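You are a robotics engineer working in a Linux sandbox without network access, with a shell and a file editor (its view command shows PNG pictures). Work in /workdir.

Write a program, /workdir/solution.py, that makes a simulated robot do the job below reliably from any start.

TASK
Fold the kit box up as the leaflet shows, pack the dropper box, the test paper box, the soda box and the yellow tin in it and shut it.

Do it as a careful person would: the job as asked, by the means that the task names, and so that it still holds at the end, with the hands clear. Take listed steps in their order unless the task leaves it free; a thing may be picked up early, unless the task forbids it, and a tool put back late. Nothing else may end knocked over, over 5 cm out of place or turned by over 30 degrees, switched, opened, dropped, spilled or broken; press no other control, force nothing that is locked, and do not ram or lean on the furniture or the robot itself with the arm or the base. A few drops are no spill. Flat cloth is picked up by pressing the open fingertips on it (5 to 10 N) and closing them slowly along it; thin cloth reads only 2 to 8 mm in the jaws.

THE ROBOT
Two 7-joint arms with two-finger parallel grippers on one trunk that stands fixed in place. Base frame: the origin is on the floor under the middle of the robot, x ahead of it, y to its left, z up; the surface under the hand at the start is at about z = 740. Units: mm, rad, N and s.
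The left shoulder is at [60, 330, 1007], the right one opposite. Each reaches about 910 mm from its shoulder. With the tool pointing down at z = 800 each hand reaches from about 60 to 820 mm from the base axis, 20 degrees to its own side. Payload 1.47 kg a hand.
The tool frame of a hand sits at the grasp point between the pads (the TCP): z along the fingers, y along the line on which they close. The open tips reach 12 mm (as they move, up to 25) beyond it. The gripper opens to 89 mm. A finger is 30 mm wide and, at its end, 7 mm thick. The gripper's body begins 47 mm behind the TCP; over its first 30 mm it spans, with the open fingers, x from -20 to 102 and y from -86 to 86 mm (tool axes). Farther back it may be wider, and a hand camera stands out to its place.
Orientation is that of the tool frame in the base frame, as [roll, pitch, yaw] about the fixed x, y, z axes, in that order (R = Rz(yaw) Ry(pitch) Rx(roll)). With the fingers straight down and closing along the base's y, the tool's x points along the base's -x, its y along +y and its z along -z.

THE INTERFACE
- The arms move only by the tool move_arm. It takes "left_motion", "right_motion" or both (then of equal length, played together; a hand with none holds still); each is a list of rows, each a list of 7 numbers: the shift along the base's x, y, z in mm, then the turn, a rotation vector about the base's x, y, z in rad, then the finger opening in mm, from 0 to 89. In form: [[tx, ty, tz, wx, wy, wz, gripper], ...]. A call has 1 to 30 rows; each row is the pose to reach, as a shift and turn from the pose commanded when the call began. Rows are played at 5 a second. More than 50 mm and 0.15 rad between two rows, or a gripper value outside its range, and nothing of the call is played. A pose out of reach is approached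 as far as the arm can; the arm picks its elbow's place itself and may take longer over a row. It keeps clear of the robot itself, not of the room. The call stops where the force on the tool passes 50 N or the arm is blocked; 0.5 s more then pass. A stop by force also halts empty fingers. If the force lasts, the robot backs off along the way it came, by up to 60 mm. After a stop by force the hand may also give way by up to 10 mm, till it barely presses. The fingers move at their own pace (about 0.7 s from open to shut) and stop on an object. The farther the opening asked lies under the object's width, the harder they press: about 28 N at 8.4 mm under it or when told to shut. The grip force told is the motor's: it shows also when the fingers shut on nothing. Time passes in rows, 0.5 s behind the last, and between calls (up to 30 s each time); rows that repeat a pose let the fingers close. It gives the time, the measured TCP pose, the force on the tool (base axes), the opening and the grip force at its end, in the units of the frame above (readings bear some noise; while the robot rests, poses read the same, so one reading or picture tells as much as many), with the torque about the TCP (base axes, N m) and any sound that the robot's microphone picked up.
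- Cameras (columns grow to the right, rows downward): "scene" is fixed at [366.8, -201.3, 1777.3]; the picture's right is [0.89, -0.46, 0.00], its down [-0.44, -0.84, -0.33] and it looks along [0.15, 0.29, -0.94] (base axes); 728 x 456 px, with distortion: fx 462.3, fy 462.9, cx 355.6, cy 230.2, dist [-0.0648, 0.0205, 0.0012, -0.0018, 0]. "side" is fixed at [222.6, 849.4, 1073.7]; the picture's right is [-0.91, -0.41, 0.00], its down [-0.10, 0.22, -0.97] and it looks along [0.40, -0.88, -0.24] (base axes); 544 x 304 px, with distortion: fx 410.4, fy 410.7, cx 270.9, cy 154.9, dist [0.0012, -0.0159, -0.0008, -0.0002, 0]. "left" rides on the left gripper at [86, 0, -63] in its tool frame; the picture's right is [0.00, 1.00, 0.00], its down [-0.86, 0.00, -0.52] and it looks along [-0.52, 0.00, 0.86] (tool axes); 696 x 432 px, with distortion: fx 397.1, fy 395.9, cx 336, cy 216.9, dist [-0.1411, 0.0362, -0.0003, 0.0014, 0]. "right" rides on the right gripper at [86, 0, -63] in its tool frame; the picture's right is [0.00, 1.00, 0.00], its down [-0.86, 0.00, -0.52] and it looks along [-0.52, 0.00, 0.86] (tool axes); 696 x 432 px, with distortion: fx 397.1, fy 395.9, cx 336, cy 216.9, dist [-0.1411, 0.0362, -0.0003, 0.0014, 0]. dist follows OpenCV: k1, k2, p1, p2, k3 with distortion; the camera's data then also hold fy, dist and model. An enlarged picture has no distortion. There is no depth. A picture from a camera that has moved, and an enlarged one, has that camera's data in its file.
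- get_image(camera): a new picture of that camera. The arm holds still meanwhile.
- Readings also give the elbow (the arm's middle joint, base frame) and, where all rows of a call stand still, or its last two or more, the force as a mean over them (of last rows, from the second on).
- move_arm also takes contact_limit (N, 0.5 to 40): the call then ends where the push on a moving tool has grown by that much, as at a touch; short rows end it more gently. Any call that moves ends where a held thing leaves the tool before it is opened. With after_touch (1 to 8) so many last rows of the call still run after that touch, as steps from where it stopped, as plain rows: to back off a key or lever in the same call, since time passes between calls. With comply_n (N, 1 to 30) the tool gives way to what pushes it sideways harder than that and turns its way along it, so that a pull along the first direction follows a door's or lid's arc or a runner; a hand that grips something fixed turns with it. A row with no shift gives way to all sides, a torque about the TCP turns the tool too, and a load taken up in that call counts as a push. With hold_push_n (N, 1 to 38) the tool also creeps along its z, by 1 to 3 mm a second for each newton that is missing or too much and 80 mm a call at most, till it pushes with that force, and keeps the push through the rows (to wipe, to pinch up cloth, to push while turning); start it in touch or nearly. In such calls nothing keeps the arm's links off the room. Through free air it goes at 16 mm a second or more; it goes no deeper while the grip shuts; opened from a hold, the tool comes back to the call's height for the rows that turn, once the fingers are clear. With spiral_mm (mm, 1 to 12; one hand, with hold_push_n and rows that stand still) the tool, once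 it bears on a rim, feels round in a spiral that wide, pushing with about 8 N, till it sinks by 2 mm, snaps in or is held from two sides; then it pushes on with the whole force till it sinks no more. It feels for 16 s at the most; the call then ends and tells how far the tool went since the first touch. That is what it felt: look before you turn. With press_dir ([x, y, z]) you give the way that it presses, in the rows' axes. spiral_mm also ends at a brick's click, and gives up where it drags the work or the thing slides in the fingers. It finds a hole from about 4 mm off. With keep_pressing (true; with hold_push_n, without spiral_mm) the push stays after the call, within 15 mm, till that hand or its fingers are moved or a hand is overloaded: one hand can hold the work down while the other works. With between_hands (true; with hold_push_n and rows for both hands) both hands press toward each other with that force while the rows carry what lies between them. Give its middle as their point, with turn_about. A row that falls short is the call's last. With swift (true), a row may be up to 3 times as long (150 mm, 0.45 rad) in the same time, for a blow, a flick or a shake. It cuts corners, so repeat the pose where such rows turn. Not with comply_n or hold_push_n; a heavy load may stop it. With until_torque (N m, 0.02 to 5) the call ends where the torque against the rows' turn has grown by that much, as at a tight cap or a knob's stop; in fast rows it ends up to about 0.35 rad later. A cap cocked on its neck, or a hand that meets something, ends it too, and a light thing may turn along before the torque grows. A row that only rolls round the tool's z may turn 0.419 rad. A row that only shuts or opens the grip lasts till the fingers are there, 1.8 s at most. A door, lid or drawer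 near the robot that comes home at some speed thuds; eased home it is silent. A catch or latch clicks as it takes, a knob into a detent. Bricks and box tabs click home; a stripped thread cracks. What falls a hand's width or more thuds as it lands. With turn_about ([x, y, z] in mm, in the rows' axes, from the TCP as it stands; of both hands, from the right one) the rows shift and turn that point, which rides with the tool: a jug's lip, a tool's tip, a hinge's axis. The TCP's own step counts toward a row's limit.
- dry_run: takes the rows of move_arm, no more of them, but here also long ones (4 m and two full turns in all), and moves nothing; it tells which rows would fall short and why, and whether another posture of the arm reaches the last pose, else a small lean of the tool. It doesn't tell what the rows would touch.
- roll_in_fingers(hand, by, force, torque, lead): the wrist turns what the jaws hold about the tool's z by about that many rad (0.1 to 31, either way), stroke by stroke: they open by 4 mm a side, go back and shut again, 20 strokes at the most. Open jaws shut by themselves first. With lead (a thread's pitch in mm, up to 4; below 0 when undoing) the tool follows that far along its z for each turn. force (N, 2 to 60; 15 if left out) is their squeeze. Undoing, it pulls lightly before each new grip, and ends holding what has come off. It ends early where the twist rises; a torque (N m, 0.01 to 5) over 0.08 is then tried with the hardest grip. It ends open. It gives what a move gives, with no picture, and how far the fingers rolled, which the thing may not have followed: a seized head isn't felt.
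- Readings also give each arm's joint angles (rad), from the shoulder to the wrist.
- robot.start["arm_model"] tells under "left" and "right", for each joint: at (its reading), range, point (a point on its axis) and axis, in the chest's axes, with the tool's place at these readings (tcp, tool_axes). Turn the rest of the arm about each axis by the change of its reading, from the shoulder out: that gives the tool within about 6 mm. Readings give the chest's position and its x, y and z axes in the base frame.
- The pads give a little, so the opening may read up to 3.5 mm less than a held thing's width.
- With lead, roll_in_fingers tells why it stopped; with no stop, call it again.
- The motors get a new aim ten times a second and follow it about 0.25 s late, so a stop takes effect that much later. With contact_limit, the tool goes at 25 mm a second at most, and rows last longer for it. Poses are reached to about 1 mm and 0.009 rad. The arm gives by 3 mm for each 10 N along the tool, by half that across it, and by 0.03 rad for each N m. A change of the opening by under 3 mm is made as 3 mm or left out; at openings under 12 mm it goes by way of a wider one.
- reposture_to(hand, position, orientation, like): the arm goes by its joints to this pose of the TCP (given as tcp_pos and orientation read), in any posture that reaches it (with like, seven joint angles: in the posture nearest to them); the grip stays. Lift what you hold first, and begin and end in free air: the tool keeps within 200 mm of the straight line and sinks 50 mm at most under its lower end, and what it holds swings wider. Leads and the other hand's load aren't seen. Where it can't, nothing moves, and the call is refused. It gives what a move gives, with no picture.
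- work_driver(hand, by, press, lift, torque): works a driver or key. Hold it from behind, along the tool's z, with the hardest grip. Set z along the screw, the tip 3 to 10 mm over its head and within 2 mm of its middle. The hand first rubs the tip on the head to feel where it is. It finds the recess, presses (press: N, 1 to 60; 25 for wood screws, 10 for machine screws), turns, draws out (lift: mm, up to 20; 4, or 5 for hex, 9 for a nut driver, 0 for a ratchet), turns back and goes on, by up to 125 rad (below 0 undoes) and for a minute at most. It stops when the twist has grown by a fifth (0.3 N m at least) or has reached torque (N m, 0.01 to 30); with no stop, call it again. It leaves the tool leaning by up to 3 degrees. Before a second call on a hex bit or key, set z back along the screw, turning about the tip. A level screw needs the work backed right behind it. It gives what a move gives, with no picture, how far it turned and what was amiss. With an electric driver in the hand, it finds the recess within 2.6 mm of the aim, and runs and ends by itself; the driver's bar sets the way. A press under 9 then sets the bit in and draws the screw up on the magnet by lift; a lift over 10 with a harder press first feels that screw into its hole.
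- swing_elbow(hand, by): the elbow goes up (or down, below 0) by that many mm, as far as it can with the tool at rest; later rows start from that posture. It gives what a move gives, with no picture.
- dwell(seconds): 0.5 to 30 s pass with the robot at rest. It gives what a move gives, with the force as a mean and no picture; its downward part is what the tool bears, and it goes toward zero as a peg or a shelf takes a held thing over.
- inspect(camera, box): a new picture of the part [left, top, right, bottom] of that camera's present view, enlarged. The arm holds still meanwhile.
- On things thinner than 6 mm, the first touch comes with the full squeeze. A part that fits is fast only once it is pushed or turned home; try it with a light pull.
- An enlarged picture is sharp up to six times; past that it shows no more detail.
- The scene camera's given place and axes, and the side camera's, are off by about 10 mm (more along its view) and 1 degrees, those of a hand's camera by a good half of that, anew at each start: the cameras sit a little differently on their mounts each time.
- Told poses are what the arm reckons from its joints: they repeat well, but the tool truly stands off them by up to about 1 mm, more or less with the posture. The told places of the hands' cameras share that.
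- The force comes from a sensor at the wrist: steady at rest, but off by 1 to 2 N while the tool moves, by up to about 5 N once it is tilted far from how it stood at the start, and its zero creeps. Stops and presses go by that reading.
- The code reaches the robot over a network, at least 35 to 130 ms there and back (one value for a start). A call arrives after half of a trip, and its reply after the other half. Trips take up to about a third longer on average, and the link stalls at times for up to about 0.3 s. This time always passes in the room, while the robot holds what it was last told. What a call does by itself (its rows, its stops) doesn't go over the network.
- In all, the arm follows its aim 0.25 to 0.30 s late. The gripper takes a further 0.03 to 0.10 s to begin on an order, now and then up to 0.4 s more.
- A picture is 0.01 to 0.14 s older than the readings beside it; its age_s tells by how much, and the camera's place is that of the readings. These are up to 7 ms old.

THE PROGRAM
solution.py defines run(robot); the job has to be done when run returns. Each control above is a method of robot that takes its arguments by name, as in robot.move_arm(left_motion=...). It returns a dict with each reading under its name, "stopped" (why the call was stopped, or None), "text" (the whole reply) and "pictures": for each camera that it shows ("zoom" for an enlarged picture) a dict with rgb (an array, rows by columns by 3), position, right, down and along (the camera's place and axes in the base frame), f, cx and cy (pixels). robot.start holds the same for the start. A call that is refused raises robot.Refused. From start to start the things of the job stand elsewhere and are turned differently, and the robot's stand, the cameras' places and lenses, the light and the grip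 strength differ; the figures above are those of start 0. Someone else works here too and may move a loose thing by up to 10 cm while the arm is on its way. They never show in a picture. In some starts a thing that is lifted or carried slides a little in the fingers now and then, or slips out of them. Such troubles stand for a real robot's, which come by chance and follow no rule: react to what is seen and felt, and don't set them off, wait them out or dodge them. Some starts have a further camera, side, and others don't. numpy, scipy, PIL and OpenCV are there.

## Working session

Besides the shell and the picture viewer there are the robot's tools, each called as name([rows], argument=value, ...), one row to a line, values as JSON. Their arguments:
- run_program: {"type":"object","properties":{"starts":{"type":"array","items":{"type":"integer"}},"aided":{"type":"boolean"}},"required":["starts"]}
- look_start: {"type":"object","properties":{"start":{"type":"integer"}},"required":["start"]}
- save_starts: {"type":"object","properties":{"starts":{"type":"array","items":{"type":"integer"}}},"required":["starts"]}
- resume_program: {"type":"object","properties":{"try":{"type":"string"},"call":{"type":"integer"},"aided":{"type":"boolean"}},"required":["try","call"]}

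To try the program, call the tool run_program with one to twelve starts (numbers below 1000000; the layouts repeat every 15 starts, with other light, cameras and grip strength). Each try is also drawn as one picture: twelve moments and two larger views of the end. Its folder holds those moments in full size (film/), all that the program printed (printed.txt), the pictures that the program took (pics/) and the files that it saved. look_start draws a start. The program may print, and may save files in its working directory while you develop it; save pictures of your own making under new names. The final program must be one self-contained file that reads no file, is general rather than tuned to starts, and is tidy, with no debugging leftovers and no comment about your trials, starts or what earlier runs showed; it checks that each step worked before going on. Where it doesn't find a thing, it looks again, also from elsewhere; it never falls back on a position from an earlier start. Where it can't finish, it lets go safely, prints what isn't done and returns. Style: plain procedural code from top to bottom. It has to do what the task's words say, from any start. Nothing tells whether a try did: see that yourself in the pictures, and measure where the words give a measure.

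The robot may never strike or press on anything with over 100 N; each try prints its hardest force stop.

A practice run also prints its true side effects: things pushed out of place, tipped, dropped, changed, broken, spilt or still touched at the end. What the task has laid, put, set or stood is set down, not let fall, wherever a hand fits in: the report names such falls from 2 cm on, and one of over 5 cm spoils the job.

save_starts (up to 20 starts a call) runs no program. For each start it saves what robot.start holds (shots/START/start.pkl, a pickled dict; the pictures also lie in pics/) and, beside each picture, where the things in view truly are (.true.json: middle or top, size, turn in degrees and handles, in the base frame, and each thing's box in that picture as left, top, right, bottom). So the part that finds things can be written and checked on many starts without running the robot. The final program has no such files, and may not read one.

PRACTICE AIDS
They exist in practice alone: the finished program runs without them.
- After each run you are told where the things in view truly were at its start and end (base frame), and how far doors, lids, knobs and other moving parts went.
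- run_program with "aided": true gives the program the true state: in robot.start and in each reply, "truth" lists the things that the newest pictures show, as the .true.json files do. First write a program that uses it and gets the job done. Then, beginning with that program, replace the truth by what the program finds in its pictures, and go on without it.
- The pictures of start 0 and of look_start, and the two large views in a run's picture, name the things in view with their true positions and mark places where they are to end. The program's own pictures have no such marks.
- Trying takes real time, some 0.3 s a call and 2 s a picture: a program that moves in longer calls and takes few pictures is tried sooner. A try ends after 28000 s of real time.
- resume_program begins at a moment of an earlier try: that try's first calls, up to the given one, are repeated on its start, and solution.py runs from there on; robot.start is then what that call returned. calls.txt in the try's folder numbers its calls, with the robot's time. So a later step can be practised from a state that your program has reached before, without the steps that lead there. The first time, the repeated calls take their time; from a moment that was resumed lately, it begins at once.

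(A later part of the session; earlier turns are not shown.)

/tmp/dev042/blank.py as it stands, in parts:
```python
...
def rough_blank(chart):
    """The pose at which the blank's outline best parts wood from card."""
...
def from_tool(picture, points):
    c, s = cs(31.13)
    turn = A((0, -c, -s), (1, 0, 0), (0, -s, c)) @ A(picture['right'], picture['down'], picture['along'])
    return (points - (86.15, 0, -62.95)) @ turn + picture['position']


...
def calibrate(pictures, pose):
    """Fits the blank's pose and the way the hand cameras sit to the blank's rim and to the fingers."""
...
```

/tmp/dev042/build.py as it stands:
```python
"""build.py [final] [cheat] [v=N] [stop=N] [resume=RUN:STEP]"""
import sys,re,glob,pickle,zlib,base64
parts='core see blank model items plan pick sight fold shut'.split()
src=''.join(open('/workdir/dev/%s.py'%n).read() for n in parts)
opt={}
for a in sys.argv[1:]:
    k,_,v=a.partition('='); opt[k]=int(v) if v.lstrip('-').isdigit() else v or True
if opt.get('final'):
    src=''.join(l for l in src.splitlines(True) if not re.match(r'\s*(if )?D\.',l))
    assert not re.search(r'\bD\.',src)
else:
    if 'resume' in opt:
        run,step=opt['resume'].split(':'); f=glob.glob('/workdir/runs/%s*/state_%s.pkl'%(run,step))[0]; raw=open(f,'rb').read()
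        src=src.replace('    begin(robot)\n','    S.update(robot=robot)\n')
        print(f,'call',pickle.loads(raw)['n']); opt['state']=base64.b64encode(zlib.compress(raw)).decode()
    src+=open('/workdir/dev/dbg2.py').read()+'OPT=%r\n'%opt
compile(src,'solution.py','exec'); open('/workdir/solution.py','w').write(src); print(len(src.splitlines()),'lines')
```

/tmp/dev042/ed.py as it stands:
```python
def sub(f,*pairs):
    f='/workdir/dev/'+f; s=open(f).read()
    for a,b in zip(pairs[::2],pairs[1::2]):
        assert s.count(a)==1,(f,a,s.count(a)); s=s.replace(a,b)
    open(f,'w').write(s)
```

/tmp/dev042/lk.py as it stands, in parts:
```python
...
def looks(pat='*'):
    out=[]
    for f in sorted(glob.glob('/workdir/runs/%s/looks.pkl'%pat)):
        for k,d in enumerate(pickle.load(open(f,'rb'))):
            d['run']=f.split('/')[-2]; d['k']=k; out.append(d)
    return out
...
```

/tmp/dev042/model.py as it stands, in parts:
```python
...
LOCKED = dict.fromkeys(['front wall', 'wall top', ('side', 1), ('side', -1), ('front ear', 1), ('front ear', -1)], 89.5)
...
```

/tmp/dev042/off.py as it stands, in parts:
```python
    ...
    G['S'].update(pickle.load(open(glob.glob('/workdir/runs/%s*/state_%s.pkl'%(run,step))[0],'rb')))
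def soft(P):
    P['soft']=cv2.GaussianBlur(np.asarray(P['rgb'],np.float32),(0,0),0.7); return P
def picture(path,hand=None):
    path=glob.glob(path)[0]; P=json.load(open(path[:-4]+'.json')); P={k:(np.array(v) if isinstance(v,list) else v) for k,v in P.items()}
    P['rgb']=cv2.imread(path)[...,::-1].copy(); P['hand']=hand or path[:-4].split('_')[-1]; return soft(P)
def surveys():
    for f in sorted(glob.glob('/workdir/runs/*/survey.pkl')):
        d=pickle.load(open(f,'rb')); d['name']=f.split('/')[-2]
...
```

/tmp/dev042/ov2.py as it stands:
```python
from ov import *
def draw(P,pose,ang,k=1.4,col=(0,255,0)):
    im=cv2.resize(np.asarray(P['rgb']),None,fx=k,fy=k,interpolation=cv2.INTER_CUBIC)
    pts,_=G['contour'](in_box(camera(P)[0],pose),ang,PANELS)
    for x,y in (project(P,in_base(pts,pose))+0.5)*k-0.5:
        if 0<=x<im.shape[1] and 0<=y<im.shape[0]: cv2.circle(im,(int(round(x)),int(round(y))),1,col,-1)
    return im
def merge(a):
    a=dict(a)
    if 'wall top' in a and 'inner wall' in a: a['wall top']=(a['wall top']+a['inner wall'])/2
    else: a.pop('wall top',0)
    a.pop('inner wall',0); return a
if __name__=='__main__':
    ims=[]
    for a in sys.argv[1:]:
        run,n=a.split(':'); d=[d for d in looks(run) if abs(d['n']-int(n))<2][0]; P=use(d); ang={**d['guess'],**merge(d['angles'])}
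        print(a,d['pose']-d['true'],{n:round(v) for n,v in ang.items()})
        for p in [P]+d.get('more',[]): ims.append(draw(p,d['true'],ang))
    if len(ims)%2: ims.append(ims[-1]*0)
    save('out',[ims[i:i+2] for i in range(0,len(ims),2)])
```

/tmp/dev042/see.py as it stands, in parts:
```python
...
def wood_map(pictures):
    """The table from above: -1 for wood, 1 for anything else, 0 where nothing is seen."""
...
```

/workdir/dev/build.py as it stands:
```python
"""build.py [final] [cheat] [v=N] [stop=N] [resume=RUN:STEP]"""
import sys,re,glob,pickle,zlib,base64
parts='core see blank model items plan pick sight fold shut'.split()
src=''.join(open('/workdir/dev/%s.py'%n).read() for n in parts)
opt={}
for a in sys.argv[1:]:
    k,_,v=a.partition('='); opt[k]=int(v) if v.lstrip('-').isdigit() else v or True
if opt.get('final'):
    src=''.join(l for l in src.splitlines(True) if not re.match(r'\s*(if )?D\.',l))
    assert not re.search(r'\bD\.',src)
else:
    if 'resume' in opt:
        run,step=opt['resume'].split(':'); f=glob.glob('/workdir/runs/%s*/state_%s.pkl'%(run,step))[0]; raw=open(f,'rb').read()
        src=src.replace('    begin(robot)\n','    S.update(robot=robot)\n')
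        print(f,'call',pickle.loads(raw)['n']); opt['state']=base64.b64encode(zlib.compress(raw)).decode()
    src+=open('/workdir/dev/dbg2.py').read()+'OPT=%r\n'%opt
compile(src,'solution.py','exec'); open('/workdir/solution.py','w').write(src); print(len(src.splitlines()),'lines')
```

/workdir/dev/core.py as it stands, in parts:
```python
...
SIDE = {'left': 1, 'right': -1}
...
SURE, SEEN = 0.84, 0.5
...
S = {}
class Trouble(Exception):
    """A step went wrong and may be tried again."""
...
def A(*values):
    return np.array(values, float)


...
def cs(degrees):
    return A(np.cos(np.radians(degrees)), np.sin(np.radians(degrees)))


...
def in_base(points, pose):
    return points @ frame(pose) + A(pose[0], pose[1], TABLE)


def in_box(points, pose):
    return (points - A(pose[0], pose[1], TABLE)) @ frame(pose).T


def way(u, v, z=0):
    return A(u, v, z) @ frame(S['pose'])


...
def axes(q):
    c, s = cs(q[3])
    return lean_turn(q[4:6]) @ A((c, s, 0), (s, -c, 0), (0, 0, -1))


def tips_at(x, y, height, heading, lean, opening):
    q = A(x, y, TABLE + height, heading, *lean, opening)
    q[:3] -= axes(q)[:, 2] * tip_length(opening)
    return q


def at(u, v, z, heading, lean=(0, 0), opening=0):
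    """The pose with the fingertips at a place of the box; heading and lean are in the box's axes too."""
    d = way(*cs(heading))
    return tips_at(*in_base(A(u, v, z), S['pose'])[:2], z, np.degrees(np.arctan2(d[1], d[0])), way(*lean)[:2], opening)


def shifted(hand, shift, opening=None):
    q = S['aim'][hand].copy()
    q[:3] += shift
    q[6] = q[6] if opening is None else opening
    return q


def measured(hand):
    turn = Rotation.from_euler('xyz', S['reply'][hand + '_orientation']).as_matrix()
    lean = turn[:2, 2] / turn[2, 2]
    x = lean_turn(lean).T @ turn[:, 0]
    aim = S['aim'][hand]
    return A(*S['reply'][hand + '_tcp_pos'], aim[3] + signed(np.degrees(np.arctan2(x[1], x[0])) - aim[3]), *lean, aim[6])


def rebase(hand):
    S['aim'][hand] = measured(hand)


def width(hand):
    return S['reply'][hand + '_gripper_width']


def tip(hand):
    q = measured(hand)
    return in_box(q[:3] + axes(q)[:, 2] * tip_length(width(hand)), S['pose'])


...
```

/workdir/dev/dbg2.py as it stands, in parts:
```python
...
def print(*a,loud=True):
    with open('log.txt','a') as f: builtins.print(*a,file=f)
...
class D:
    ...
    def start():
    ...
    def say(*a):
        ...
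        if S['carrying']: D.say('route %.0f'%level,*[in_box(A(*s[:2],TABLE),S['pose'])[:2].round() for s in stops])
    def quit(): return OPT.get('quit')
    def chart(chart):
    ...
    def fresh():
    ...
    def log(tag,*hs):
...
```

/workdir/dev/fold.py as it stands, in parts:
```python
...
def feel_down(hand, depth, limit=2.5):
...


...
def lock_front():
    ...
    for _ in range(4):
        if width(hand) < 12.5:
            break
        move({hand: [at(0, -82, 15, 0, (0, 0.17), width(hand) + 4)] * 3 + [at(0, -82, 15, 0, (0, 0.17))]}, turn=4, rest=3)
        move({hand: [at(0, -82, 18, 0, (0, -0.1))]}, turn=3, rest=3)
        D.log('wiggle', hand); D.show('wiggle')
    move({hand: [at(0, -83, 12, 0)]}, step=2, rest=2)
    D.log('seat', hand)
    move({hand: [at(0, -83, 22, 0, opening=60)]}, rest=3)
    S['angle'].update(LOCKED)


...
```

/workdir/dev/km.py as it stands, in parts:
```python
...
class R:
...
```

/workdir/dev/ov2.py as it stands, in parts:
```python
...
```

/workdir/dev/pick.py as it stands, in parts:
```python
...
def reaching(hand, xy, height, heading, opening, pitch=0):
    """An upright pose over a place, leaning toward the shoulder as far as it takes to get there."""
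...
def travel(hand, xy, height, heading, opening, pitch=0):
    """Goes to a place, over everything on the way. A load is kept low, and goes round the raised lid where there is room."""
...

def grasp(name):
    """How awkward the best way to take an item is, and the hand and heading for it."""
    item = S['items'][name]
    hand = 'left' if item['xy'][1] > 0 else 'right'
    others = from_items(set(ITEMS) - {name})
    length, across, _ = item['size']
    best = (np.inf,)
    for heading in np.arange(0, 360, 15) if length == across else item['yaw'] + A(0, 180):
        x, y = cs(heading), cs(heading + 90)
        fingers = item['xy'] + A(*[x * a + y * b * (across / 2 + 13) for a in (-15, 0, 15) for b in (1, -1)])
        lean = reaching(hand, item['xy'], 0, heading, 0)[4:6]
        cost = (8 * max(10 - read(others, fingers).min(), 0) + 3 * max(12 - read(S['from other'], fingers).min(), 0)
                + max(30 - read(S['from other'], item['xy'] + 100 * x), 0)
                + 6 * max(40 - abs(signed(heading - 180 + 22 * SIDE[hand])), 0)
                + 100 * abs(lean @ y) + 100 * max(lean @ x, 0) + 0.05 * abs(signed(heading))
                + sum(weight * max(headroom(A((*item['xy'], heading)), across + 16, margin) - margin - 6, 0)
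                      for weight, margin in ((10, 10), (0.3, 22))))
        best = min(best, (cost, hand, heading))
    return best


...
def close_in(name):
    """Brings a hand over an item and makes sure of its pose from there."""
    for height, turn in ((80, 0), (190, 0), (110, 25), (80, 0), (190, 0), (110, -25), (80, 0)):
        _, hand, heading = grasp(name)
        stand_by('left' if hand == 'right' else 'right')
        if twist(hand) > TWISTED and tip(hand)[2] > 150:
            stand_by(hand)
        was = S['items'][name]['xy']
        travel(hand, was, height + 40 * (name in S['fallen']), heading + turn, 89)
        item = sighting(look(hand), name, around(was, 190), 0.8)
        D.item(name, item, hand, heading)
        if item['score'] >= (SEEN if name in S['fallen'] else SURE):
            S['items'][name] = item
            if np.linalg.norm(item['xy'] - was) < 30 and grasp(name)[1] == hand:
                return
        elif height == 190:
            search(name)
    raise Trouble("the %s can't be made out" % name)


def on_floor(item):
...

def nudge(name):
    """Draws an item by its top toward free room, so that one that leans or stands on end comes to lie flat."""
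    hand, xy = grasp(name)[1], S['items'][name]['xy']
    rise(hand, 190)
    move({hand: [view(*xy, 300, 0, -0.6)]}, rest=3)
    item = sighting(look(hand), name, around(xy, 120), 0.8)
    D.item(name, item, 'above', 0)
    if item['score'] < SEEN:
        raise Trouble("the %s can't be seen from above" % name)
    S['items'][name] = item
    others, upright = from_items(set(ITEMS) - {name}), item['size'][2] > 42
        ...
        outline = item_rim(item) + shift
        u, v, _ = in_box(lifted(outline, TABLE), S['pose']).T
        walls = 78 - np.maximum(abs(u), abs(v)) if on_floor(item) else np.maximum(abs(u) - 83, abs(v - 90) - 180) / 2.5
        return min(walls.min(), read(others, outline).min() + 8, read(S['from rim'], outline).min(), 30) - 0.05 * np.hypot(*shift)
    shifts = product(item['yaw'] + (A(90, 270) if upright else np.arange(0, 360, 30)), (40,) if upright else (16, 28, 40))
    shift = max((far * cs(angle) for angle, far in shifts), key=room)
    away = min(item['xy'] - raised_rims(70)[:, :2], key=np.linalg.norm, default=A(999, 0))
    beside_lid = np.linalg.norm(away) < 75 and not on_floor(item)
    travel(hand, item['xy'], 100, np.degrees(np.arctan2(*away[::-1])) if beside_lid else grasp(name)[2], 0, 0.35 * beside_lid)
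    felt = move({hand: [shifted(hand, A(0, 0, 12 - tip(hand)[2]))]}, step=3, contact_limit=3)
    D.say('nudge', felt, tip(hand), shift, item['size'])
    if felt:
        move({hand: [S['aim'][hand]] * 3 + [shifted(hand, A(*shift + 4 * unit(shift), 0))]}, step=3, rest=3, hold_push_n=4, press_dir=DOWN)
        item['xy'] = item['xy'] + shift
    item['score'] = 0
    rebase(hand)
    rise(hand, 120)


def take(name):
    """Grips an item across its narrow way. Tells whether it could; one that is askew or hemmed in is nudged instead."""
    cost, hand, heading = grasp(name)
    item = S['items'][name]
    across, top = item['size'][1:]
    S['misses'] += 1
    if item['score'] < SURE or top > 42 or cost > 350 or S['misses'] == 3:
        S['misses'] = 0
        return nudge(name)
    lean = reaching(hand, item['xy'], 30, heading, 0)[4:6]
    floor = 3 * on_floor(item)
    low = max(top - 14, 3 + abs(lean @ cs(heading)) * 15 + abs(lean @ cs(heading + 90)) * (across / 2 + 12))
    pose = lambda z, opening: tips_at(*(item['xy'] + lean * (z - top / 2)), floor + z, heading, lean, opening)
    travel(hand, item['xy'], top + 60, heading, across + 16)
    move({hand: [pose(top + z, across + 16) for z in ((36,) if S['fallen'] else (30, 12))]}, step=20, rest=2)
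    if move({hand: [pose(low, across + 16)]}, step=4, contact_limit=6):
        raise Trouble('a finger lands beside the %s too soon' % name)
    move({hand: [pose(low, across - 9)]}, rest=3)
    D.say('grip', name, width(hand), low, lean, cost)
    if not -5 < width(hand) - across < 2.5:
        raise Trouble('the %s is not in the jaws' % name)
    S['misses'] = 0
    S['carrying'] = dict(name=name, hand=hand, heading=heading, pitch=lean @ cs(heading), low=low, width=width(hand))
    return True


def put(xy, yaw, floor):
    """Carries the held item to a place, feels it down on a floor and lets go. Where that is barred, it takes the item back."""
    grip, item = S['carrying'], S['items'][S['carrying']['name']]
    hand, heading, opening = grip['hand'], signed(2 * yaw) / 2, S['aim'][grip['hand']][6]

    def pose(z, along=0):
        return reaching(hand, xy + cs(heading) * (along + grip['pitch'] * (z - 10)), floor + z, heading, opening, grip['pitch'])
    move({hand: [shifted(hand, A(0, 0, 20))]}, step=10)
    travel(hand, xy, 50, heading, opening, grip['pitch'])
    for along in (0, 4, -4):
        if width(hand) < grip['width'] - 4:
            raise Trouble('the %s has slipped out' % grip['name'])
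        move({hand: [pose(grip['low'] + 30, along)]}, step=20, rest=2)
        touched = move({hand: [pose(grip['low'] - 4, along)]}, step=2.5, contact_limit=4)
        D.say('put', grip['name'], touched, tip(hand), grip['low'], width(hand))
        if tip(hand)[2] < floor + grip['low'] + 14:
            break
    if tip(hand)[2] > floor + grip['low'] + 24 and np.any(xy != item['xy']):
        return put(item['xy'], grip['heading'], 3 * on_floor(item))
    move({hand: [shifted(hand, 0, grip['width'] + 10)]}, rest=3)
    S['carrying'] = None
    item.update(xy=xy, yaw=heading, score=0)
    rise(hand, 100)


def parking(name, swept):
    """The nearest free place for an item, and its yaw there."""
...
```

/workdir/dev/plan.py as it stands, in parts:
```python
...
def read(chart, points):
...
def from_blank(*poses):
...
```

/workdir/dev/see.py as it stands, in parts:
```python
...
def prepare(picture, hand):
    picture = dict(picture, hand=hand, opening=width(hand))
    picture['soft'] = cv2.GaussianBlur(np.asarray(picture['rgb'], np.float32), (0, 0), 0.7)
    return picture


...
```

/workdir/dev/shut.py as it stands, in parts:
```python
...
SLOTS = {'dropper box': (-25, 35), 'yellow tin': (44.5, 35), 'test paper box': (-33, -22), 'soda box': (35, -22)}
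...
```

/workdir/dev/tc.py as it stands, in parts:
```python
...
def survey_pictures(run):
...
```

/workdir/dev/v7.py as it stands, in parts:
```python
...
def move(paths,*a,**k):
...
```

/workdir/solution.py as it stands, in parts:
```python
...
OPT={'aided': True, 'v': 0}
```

```bash
cd /workdir/dev; python3 - <<'E'
from ed import sub
sub('see.py',"picture = dict(picture, hand=hand, opening=width(hand))","picture = dict(picture, hand=hand, opening=width(hand), tool=measured(hand))")
sub('blank.py',"""    c, s = cs(31.13)
    turn = A((0, -c, -s), (1, 0, 0), (0, -s, c)) @ A(picture['right'], picture['down'], picture['along'])
    return (points - (86.15, 0, -62.95)) @ turn + picture['position']
""","""    return points @ axes(picture['tool']).T + picture['tool'][:3]
""")
sub('fold.py',"""    move({hand: [at(0, -83, 22, 0, opening=60)]}, rest=3)
    S['angle'].update(LOCKED)
""","""    move({hand: [at(0, -83, z, 0, opening=60) for z in (22, 22, 22, 22, 75)] + [at(0, -77, z, 0, (0, -0.7)) for z in (80, 64)]}, rest=1)
    feel_down(hand, 34, 15)
    D.log('top', hand)
    rebase(hand)
    S['angle'].update(LOCKED)
""")
sub('pick.py','''def grasp(name):
    """How awkward the best way to take an item is, and the hand and heading for it."""
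    item = S['items'][name]
    hand = 'left' if item['xy'][1] > 0 else 'right'
''','''def grasp(name, hand=None):
    """How awkward the best way to take an item is, and the hand and heading for it."""
    item = S['items'][name]
    hand = hand or ('left' if item['xy'][1] > 0 else 'right')
''',
'''    raise Trouble("the %s can't be made out" % name)
''','''    S['fallen'].add(name)
    raise Trouble("the %s can't be made out" % name)
''',
'''def nudge(name):
    """Draws an item by its top toward free room, so that one that leans or stands on end comes to lie flat."""
''','''def seize(name, hand, top, slack):
    """Grips an item across its narrow way. The slack is how far its width and its surroundings may be misjudged."""
    item, heading = S['items'][name], grasp(name, hand)[2]
    across = item['size'][1]
    lean = reaching(hand, item['xy'], 30, heading, 0)[4:6]
    floor = 3 * on_floor(item)
    low = max(top - 14, 3 + abs(lean @ cs(heading)) * 15 + abs(lean @ cs(heading + 90)) * (across / 2 + 12))
    pose = lambda z: tips_at(*(item['xy'] + lean * (z - top / 2)), floor + z, heading, lean, across + 16)
    travel(hand, item['xy'], top + 60, heading, across + 16)
    move({hand: [pose(top + z) for z in ((36,) if S['fallen'] else (30, 12))]}, step=20, rest=2)
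    touched = move({hand: [pose(low)]}, step=4, contact_limit=6)
    if touched and tip(hand)[2] > floor + low + slack:
        raise Trouble('a finger lands beside the %s too soon' % name)
    squeezed = max(across - 9 - slack, 13)
    move({hand: [shifted(hand, A(0, 0, 2 * touched), squeezed)]}, rest=3)
    D.say('grip', name, width(hand), low, lean, touched, tip(hand))
    if not squeezed + 4 < width(hand) < across + 2.5 + slack:
        raise Trouble('the %s is not in the jaws' % name)
    S['carrying'] = dict(name=name, hand=hand, heading=heading, pitch=lean @ cs(heading), low=low, width=width(hand))


def nudge(name):
    """Brings an item to lie flat and free: draws it by its top toward free room, or lifts it out if it leans steeply."""
''',
"np.degrees(np.arctan2(*away[::-1])) if beside_lid else grasp(name)[2], 0, 0.35 * beside_lid)","np.degrees(np.arctan2(*away[::-1])) if beside_lid else grasp(name, hand)[2],\n           0, 0.35 * beside_lid)",
'''    if felt:
        move({hand: [S['aim'][hand]] * 3''','''    if felt and not upright and tip(hand)[2] > item['size'][2] + 22:
        seize(name, hand, tip(hand)[2] - 20, 20)
        item['size'] = item['size'] + (50, 0, 0)
        return put(*parking(name, from_blank(S['pose'])), 0)
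    if felt:
        move({hand: [S['aim'][hand]] * 3''',
"pose(grip['low'] - 4, along)]}, step=2.5","pose(1, along)]}, step=2.5")
s=open('pick.py').read()
a=s.index('def take(name):'); b=s.index('def put(')
s=s[:a]+'''def take(name):
    """Takes an item up and tells whether it could; one that is askew or hemmed in is nudged instead."""
    cost, hand, _ = grasp(name)
    item = S['items'][name]
    S['misses'] += 1
    if item['score'] < SURE or item['size'][2] > 42 or cost > 350 or S['misses'] == 3:
        S['misses'] = 0
        return nudge(name)
    seize(name, hand, item['size'][2], 0)
    S['misses'] = 0
    return True


'''+s[b:]
s=s.replace("""    travel(hand, xy, 50, heading, opening, grip['pitch'])
""","""    D.drop(hand, heading, opening, grip, floor)
    travel(hand, xy, 50, heading, opening, grip['pitch'])
""")
open('pick.py','w').write(s)
sub('dbg2.py',"    def quit(): return","""    dropped=set(); rng=None
    def drop(hand,heading,opening,grip,floor):
        if not OPT.get('drop') or not floor or grip['name'] in D.dropped or len(D.dropped)>=OPT['drop']: return
        if D.rng is None: D.rng=np.random.default_rng(int(abs(S['robot'].start['left_tcp_pos'][0])*10))
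        if len(D.dropped)+(4-list(SLOTS).index(grip['name']))>OPT['drop'] and D.rng.random()<0.3: return
        D.dropped.add(grip['name']); r=D.rng
        u,v=(r.uniform(35,108),r.uniform(-45,55)) if r.random()<0.7 else (r.uniform(-30,60),r.uniform(-110,20))
        travel(hand,in_base(A(u,v,0),S['pose'])[:2],72,heading+r.uniform(-35,35),opening,grip['pitch'])
        name=grip['name']; c=S['carrying']; S['carrying']=None
        move({hand:[shifted(hand,0,grip['width']+14)]},rest=4); move({hand:[shifted(hand,A(0,0,30))]},rest=1); move({hand:[shifted(hand,0,opening)]},rest=3); S['carrying']=c
        D.fresh(); t=D.T.get(name); print('   DROP',name,round(u),round(v),'->',in_box(A(*t['centre']),S['pose']) if t else '')
        raise Trouble('dropped for practice')
    def quit(): return""")
E
sed -n '/^def seize/,/^def parking/p' pick.py; cat km.py | sed -n '1,200p' | grep -n "tool\|look\|def " | head -40
```

```text
def seize(name, hand, top, slack):
    """Grips an item across its narrow way. The slack is how far its width and its surroundings may be misjudged."""
    item, heading = S['items'][name], grasp(name, hand)[2]
    across = item['size'][1]
    lean = reaching(hand, item['xy'], 30, heading, 0)[4:6]
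    floor = 3 * on_floor(item)
    low = max(top - 14, 3 + abs(lean @ cs(heading)) * 15 + abs(lean @ cs(heading + 90)) * (across / 2 + 12))
    pose = lambda z: tips_at(*(item['xy'] + lean * (z - top / 2)), floor + z, heading, lean, across + 16)
    travel(hand, item['xy'], top + 60, heading, across + 16)
    move({hand: [pose(top + z) for z in ((36,) if S['fallen'] else (30, 12))]}, step=20, rest=2)
    touched = move({hand: [pose(low)]}, step=4, contact_limit=6)
    if touched and tip(hand)[2] > floor + low + slack:
        raise Trouble('a finger lands beside the %s too soon' % name)
    squeezed = max(across - 9 - slack, 13)
    move({hand: [shifted(hand, A(0, 0, 2 * touched), squeezed)]}, rest=3)
    D.say('grip', name, width(hand), low, lean, touched, tip(hand))
    if not squeezed + 4 < width(hand) < across + 2.5 + slack:
        raise Trouble('the %s is not in the jaws' % name)
    S['carrying'] = dict(name=name, hand=hand, heading=heading, pitch=lean @ cs(heading), low=low, width=width(hand))


def nudge(name):
    """Brings an item to lie flat and free: draws it by its top toward free room, or lifts it out if it leans steeply."""
    hand, xy = grasp(name)[1], S['items'][name]['xy']
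    rise(hand, 190)
    move({hand: [view(*xy, 300, 0, -0.6)]}, rest=3)
    item = sighting(look(hand), name, around(xy, 120), 0.8)
    D.item(name, item, 'above', 0)
    if item['score'] < SEEN:
        raise Trouble("the %s can't be seen from above" % name)
    S['items'][name] = item
    others, upright = from_items(set(ITEMS) - {name}), item['size'][2] > 42

    def room(shift):
        outline = item_rim(item) + shift
        u, v, _ = in_box(lifted(outline, TABLE), S['pose']).T
        walls = 78 - np.maximum(abs(u), abs(v)) if on_floor(item) else np.maximum(abs(u) - 83, abs(v - 90) - 180) / 2.5
        return min(walls.min(), read(others, outline).min() + 8, read(S['from rim'], outline).min(), 30) - 0.05 * np.hypot(*shift)
    shifts = product(item['yaw'] + (A(90, 270) if upright else np.arange(0, 360, 30)), (40,) if upright else (16, 28, 40))
    shift = max((far * cs(angle) for angle, far in shifts), key=room)
    away = min(item['xy'] - raised_rims(70)[:, :2], key=np.linalg.norm, default=A(999, 0))
    beside_lid = np.linalg.norm(away) < 75 and not on_floor(item)
    travel(hand, item['xy'], 100, np.degrees(np.arctan2(*away[::-1])) if beside_lid else grasp(name, hand)[2],
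           0, 0.35 * beside_lid)
    felt = move({hand: [shifted(hand, A(0, 0, 12 - tip(hand)[2]))]}, step=3, contact_limit=3)
    D.say('nudge', felt, tip(hand), shift, item['size'])
    if felt and not upright and tip(hand)[2] > item['size'][2] + 22:
        seize(name, hand, tip(hand)[2] - 20, 20)
        item['size'] = item['size'] + (50, 0, 0)
        return put(*parking(name, from_blank(S['pose'])), 0)
    if felt:
        move({hand: [S['aim'][hand]] * 3 + [shifted(hand, A(*shift + 4 * unit(shift), 0))]}, step=3, rest=3, hold_push_n=4, press_dir=DOWN)
        item['xy'] = item['xy'] + shift
    item['score'] = 0
    rebase(hand)
    rise(hand, 120)


def take(name):
    """Takes an item up and tells whether it could; one that is askew or hemmed in is nudged instead."""
    cost, hand, _ = grasp(name)
    item = S['items'][name]
    S['misses'] += 1
    if item['score'] < SURE or item['size'][2] > 42 or cost > 350 or S['misses'] == 3:
        S['misses'] = 0
        return nudge(name)
    seize(name, hand, item['size'][2], 0)
    S['misses'] = 0
    return True


def put(xy, yaw, floor):
    """Carries the held item to a place, feels it down on a floor and lets go. Where that is barred, it takes the item back."""
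    grip, item = S['carrying'], S['items'][S['carrying']['name']]
    hand, heading, opening = grip['hand'], signed(2 * yaw) / 2, S['aim'][grip['hand']][6]

    def pose(z, along=0):
        return reaching(hand, xy + cs(heading) * (along + grip['pitch'] * (z - 10)), floor + z, heading, opening, grip['pitch'])
    move({hand: [shifted(hand, A(0, 0, 20))]}, step=10)
    D.drop(hand, heading, opening, grip, floor)
    travel(hand, xy, 50, heading, opening, grip['pitch'])
    for along in (0, 4, -4):
        if width(hand) < grip['width'] - 4:
            raise Trouble('the %s has slipped out' % grip['name'])
        move({hand: [pose(grip['low'] + 30, along)]}, step=20, rest=2)
        touched = move({hand: [pose(1, along)]}, step=2.5, contact_limit=4)
        D.say('put', grip['name'], touched, tip(hand), grip['low'], width(hand))
        if tip(hand)[2] < floor + grip['low'] + 14:
            break
    if tip(hand)[2] > floor + grip['low'] + 24 and np.any(xy != item['xy']):
        return put(item['xy'], grip['heading'], 3 * on_floor(item))
    move({hand: [shifted(hand, 0, grip['width'] + 10)]}, rest=3)
    S['carrying'] = None
    item.update(xy=xy, yaw=heading, score=0)
    rise(hand, 100)


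def parking(name, swept):
7:    def __init__(s):
9:    def tell(s,h,g=None):
12:    def move_arm(s,**k):
28:    def reposture_to(s,hand,position,orientation,like):
31:    def dwell(s,**k): return s.r
32:    def get_image(s,camera): return {'pictures':{camera:dict(rgb=np.zeros((8,8,3)))}}
33:def setup(run,step):
36:    def sight(picture,name,area,cell):
41:    def take(name):
```

```bash
cd /workdir/dev; sed -n 33,60p km.py; timeout 500 python3 km2.py 540 0.6 043_start41 043_start39 2>&1 | tail; python3 - <<'E'
from ed import sub
sub('off.py',"def soft(P):\n","""def soft(P):
    if 'tool' not in P:
        from scipy.spatial.transform import Rotation
        c,s=np.cos(np.radians(31.13)),np.sin(np.radians(31.13)); T=np.array([(0,-c,-s),(1,0,0),(0,-s,c)])@np.array([P['right'],P['down'],P['along']]); R=T.T
        lean=R[:2,2]/R[2,2]; n=np.linalg.norm(lean); L=Rotation.from_rotvec(np.array([-lean[1],lean[0],0])*(np.arctan(n)/max(n,1e-9))).as_matrix(); x=L.T@R[:,0]
        P['tool']=np.r_[P['position']-R@(86.15,0,-62.95),np.degrees(np.arctan2(x[1],x[0])),lean,0]
""")
E
python3 tc.py 043_start35 | tail -4
```

```text
def setup(run,step):
    st=pickle.load(open('/workdir/runs/%s/state_%d.pkl'%(run,step),'rb')); S.update(st); S.setdefault('fallen',set()); S.setdefault('misses',0); S.setdefault('lost',False); S['locked']=step>10
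    S['robot']=R(); G['check']=lambda *a,**k:None
    def sight(picture,name,area,cell):
        i=dict(S['items'][name],score=0.95); S['hold_w']=0
        return i if area[0]<i['xy'][0]<area[1] and area[2]<i['xy'][1]<area[3] else {'score':0}
    G['sighting']=sight
    if 'take0' not in G: G['take0']=G['take']
    def take(name):
        S['hold_w']=S['items'][name]['size'][1]; return G['take0'](name)
    G['take']=take
J=lambda: ' '.join('%s%s'%(h[0],S['robot'].q[h][:3].round(1)) for h in SIDE)
if __name__=='__main__':
    for run in sys.argv[1:]:
        setup(run,15); print(run,J())
        try: G['persist']('packing',G['pack'],rounds=6)
        except Exception as e: print('  ',repr(e))
        print('   end',J(),'top',{h:round(v,1) for h,v in S['robot'].top.items()},'stalls',S['robot'].stalls,'resets',S['robot'].resets)
        try: st=pickle.load(open('/workdir/runs/%s/state_16.pkl'%run,'rb')); print('   real',*['%s%s'%(h[0],np.round(st['reply'][h+'_joint angles'][:3],1)) for h in SIDE])
        except: pass
043_start41 goal [554.  73. 180.] top {'left': 1.2, 'right': 1.6} margins [1.4 0.9 1.3 0.5 1.8 1.5 0.7] stalls 0 resets 2 turn 0.143 
043_start39 goal [ 554. -121.   -0.] top {'left': 0.8, 'right': 2.5} margins [0.6 1.  0.8 0.6 2.  1.3 0.5] stalls 0 resets 1 turn 0.143 
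[631.  113.  182.7  -1.2   0.7 -10.3  -0.7   0.8  -0.5  -5.9  -4.6   4.   -0.    0.1  -0.6] 2072 0.97
[630.7 113.3 182.7  -0.9   0.7 -10.2  -0.7   0.9  -0.5  -5.9  -4.6   4.   -0.    0.1  -0.6] 1974 0.98
(np.float64(0.9812563323201621), array([630.7, 113.3, 182.7]))
(364, 1392, 3)
```

```bash
cd /workdir/dev; python3 - <<'E'
from tc import *
run='043_start35'; P=survey_pictures(run); d=looks(run)[0]; use(d); S['mount']={h:np.zeros(6) for h in SIDE}
for p in P:
    if p['hand']=='left': p['tool'][:3]=p['position']-axes(p['tool'])@(84.4,0.23,-59)
print(calibrate(P,rough_blank(wood_map(P[2:]))[1]),S['mount'])
E
python3 build.py aided v=0 drop=3
```

```text
(np.float64(0.9906890130353817), array([630. , 113.4, 182.7])) {'left': array([ -1.6,   0.8, -14.2,  -0.5,   0.7,  -0.4]), 'right': array([-6.1, -4.6,  4. , -0. ,  0. , -0.5])}
1666 lines
```

run_program(starts=[41,35,37,45,46,47,48,49,53,54,55,57], aided=true)

```text
start 41: the program ran to its end; ended at 1244 s after 651 calls; force stops 0; side effects: none; picture: runs/044_start41/film.png
truly, at the start (base frame, mm): kit box middle [658.0, 4.0, 741.0], turned 168.0 degrees; dropper box middle [502.0, -376.0, 750.0], turned -86.0 degrees; kit box inside top [657.0, 3.0, 743.0], turned 168.0 degrees; test paper box middle [544.0, 243.0, 749.0], turned 103.0 degrees; soda box middle [774.0, -345.0, 750.0], turned 92.0 degrees; yellow tin middle [759.0, 277.0, 749.0], turned -109.0 degrees; kit box right front ear middle [578.0, 136.0, 741.0], turned to -0.0 degrees (shut 90.0, open 0.0); kit box right lid wing middle [518.0, -191.0, 741.0], turned to 0.0 degrees (shut 90.0, open 0.0); kit box right side middle [554.0, 26.0, 741.0], turned to 0.0 degrees (shut 90.0, open 0.0); kit box right back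 ear middle [532.0, -82.0, 741.0], turned to 0.0 degrees (shut 90.0, open 0.0); kit box lid middle [613.0, -207.0, 741.0], turned to 0.0 degrees (shut 90.0, open 0.0); kit box lid flap middle [592.0, -306.0, 741.0], turned to 0.0 degrees (shut 90.0, open 0.0); kit box front wall middle [681.0, 113.0, 741.0], turned to -0.0 degrees (shut 90.0, open 0.0); kit box wall top middle [686.0, 139.0, 741.0], turned to -0.0 degrees (shut 90.0, open 0.0); kit box inner wall middle [692.0, 166.0, 741.0], turned to 0.0 degrees (shut 90.0, open 0.0); kit box back wall middle [635.0, -104.0, 741.0], turned to -0.0 degrees (shut 90.0, open 0.0)
truly, at the end (base frame, mm): kit box middle [553.0, 75.0, 741.0], turned 180.0 degrees; kit box inside top [553.0, 73.0, 743.0], turned 180.0 degrees; clothes peg middle [545.0, 506.0, 745.0], turned -70.0 degrees; peg pot middle [660.0, 491.0, 760.0], turned -90.0 degrees; silica gel tin middle [545.0, -561.0, 746.0], turned -90.0 degrees; crucible shelf middle [660.0, -561.0, 754.0], turned -20.0 degrees; small crucible middle [560.0, -641.0, 754.0], turned -90.0 degrees; kit box wall top middle [553.0, 158.0, 789.0], turned to 92.2 degrees (shut 90.0, open 0.0); kit box front wall middle [553.0, 162.0, 766.0], turned to 89.4 degrees (shut 90.0, open 0.0); kit box inner wall middle [553.0, 155.0, 766.0], turned to 86.9 degrees (shut 90.0, open 0.0); kit box lid flap middle [553.0, 150.0, 765.0], turned to 85.4 degrees (shut 90.0, open 0.0); small crucible middle [560.0, -711.0, 754.0], turned -90.0 degrees; desiccator lid middle [810.0, -571.0, 765.0], turned -90.0 degrees; desiccator bowl middle [710.0, -701.0, 770.0], turned -90.0 degrees; kit box lid middle [552.0, 68.0, 787.0], turned to 94.3 degrees (shut 90.0, open 0.0); kit box right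 side middle [471.0, 75.0, 766.0], turned to 89.5 degrees (shut 90.0, open 0.0)
truly, parts that move: kit box right front ear turns from 90 (shut) to 0 (open) degrees: -0 at the start, -4.5 to 146.9 on the way, 89.6 at the end; kit box right lid wing turns from 90 (shut) to 0 (open) degrees: 0 at the start, -0.1 to 152.8 on the way, 89.7 at the end; kit box right side turns from 90 (shut) to 0 (open) degrees: 0 at the start, -0.1 to 136.7 on the way, 89.5 at the end; kit box right back ear turns from 90 (shut) to 0 (open) degrees: 0 at the start, -4.5 to 145.8 on the way, 89.4 at the end; kit box lid turns from 90 (shut) to 0 (open) degrees: 0 at the start, -0.6 to 94.3 on the way, 94.3 at the end; kit box lid flap turns from 90 (shut) to 0 (open) degrees: 0 at the start, -0.1 to 160.9 on the way, 85.4 at the end; kit box front wall turns from 90 (shut) to 0 (open) degrees: -0 at the start, -0.1 to 89.9 on the way, 89.4 at the end; kit box wall top turns from 90 (shut) to 0 (open) degrees: -0 at the start, -0.1 to 97.6 on the way, 92.2 at the end
   #259 stopped: stopped in row 5 (left hand): the held thing left the tool; the commanded pose is now the  l[ -1.1 -79.1  16.4] F[ 1.6  0.6 -0.3] r[-0.1 37.   8.6] F[-1.6  0.7 27.6]
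packing: a finger lands beside the dropper box too soon
   DROP dropper box 83 -17 -> [ 98.4 -14.2  43. ]
packing: dropped for practice
packing: the arm falls short of its aim
   DROP yellow tin 98 47 -> [143.5  51.9   9. ]
packing: dropped for practice
   DROP soda box 51 -14 -> [ 50.1 -12.3  13. ]
packing: dropped for practice
The kit box is folded, packed and shut.

start 35: the program ran to its end; ended at 1075 s after 586 calls; force stops 0; side effects: kit papers was dropped, not set down; picture: runs/044_start35/film.png
truly, at the start (base frame, mm): kit box middle [631.0, 114.0, 741.0], turned -177.0 degrees; dropper box middle [666.0, -342.0, 750.0], turned -174.0 degrees; kit box inside top [631.0, 112.0, 743.0], turned -177.0 degrees; test paper box middle [488.0, 331.0, 749.0], turned -132.0 degrees; soda box middle [462.0, -425.0, 750.0], turned -86.0 degrees; yellow tin middle [768.0, 315.0, 749.0], turned -132.0 degrees; kit box inner wall middle [623.0, 279.0, 741.0], turned to 0.0 degrees (shut 90.0, open 0.0); kit box wall top middle [624.0, 252.0, 741.0], turned to -0.0 degrees (shut 90.0, open 0.0); kit box front wall middle [625.0, 224.0, 741.0], turned to -0.0 degrees (shut 90.0, open 0.0); kit box right front ear middle [520.0, 221.0, 741.0], turned to -0.0 degrees (shut 90.0, open 0.0); kit box left front ear middle [731.0, 231.0, 741.0], turned to -0.0 degrees (shut 90.0, open 0.0); peg pot middle [610.0, 491.0, 760.0], turned -90.0 degrees; kit box right lid wing middle [545.0, -110.0, 741.0], turned to 0.0 degrees (shut 90.0, open 0.0); clothes peg middle [495.0, 506.0, 745.0], turned -70.0 degrees; kit box right side middle [525.0, 109.0, 741.0], turned to 0.0 degrees (shut 90.0, open 0.0); kit box right back ear middle [530.0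, -1.0, 741.0], turned to 0.0 degrees (shut 90.0, open 0.0)
truly, at the end (base frame, mm): kit box middle [502.0, 59.0, 741.0], turned -179.0 degrees; dropper box middle [477.0, 22.0, 753.0], turned -179.0 degrees; kit box inside top [502.0, 57.0, 743.0], turned -179.0 degrees; test paper box middle [495.0, 106.0, 752.0], turned -28.0 degrees; soda box middle [462.0, -425.0, 750.0], turned -86.0 degrees; yellow tin middle [548.0, 24.0, 752.0], turned -60.0 degrees; kit box lid flap middle [507.0, -191.0, 896.0], turned to 49.4 degrees (shut 90.0, open 0.0); peg pot middle [610.0, 491.0, 760.0], turned -90.0 degrees; clothes peg middle [495.0, 506.0, 745.0], turned -70.0 degrees; silica gel tin middle [495.0, -561.0, 746.0], turned -90.0 degrees; crucible shelf middle [610.0, -561.0, 754.0], turned -20.0 degrees; kit box lid middle [506.0, -128.0, 824.0], turned to -0.3 degrees (shut 90.0, open 0.0); kit box left lid wing middle [583.0, -117.0, 841.0], turned to 91.3 degrees (shut 90.0, open 0.0); kit box wall top middle [501.0, 142.0, 789.0], turned to 91.2 degrees (shut 90.0, open 0.0); kit box right lid wing middle [429.0, -120.0, 841.0], turned to 89.7 degrees (shut 90.0, open 0.0); kit box front wall middle [501.0, 146.0, 766.0], turned to 89.4 degrees (shut 90.0, open 0.0)
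truly, parts that move: kit box inner wall turns from 90 (shut) to 0 (open) degrees: 0 at the start, 0 to 109 on the way, 87.9 at the end; kit box wall top turns from 90 (shut) to 0 (open) degrees: -0 at the start, -0.1 to 98.4 on the way, 91.2 at the end; kit box front wall turns from 90 (shut) to 0 (open) degrees: -0 at the start, -0.1 to 90.6 on the way, 89.4 at the end; kit box right front ear turns from 90 (shut) to 0 (open) degrees: -0 at the start, -4.6 to 146.5 on the way, 89.6 at the end; kit box left front ear turns from 90 (shut) to 0 (open) degrees: -0 at the start, -2 to 145.1 on the way, 89.6 at the end; kit box right lid wing turns from 90 (shut) to 0 (open) degrees: 0 at the start, 0 to 151.8 on the way, 89.7 at the end; kit box right side turns from 90 (shut) to 0 (open) degrees: 0 at the start, -0.2 to 136.7 on the way, 89.3 at the end; kit box right back ear turns from 90 (shut) to 0 (open) degrees: 0 at the start, -4.6 to 147.3 on the way, 86.8 at the end
   #226 stopped: stopped in row 5 (left hand): the held thing left the tool; the commanded pose is now the  l[ -1.2 -80.5  16.7] F[-0.7  2.   0.4] r[ 1.7 36.2  9. ] F[-0.6  0.1 27.6]
   DROP yellow tin 85 39 -> [94.6 40.6 23. ]
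packing: dropped for practice
   DROP test paper box -6 -48 -> [ -5.4 -47.9  12. ]
packing: dropped for practice
packing: the test paper box can't be seen from above
packing: the test paper box can't be seen from above
packing: the test paper box can't be seen from above
packing: the test paper box can't be seen from above
packing: the test paper box can't be seen from above
packing: the test paper box can't be seen from above
packing: the test paper box can't be seen from above
packing: the test paper box can't be seen from above
packing: the test paper box can't be seen from above
packing: the test paper box can't be seen from above
Not done: packing did not work.

start 37: the program ran to its end; ended at 1423 s after 748 calls; force stops 0; side effects: none; picture: runs/044_start37/film.png
truly, at the start (base frame, mm): kit box middle [517.0, 14.0, 741.0], turned 151.0 degrees; dropper box middle [414.0, -420.0, 750.0], turned -123.0 degrees; kit box inside top [516.0, 12.0, 743.0], turned 151.0 degrees; test paper box middle [444.0, 376.0, 749.0], turned 136.0 degrees; soda box middle [505.0, -324.0, 750.0], turned -35.0 degrees; yellow tin middle [542.0, 292.0, 749.0], turned -56.0 degrees; kit box left lid wing middle [496.0, -225.0, 741.0], turned to 0.0 degrees (shut 90.0, open 0.0); kit box lid middle [414.0, -176.0, 741.0], turned to -0.0 degrees (shut 90.0, open 0.0); kit box lid flap middle [365.0, -265.0, 741.0], turned to 0.0 degrees (shut 90.0, open 0.0); kit box back wall middle [464.0, -83.0, 741.0], turned to -0.0 degrees (shut 90.0, open 0.0); kit box left back ear middle [557.0, -133.0, 741.0], turned to 0.0 degrees (shut 90.0, open 0.0); kit box right lid wing middle [328.0, -133.0, 741.0], turned to 0.0 degrees (shut 90.0, open 0.0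); kit box right front ear middle [478.0, 163.0, 741.0], turned to -0.0 degrees (shut 90.0, open 0.0); kit box right side middle [424.0, 64.0, 741.0], turned to 0.0 degrees (shut 90.0, open 0.0); kit box right back ear middle [372.0, -33.0, 741.0], turned to 0.0 degrees (shut 90.0, open 0.0); kit box front wall middle [570.0, 111.0, 741.0], turned to -0.0 degrees (shut 90.0, open 0.0)
truly, at the end (base frame, mm): kit box middle [470.0, 18.0, 741.0], turned -177.0 degrees; dropper box middle [451.0, 76.0, 758.0], turned -180.0 degrees; kit box inside top [470.0, 16.0, 743.0], turned -177.0 degrees; test paper box middle [444.0, 376.0, 749.0], turned 136.0 degrees; soda box middle [536.0, -349.0, 750.0], turned -45.0 degrees; yellow tin middle [542.0, 292.0, 749.0], turned -56.0 degrees; kit box lid flap middle [482.0, -241.0, 885.0], turned to 49.8 degrees (shut 90.0, open 0.0); peg pot middle [560.0, 491.0, 760.0], turned -90.0 degrees; clothes peg middle [445.0, 506.0, 745.0], turned -70.0 degrees; crucible shelf middle [560.0, -561.0, 754.0], turned -20.0 degrees; silica gel tin middle [445.0, -561.0, 746.0], turned -90.0 degrees; kit box left lid wing middle [555.0, -162.0, 835.0], turned to 90.9 degrees (shut 90.0, open 0.0); kit box lid middle [479.0, -173.0, 818.0], turned to -1.1 degrees (shut 90.0, open 0.0); kit box right lid wing middle [402.0, -169.0, 835.0], turned to 90.4 degrees (shut 90.0, open 0.0); desiccator lid middle [710.0, -571.0, 765.0], turned -90.0 degrees; small crucible middle [460.0, -641.0, 754.0], turned -90.0 degrees
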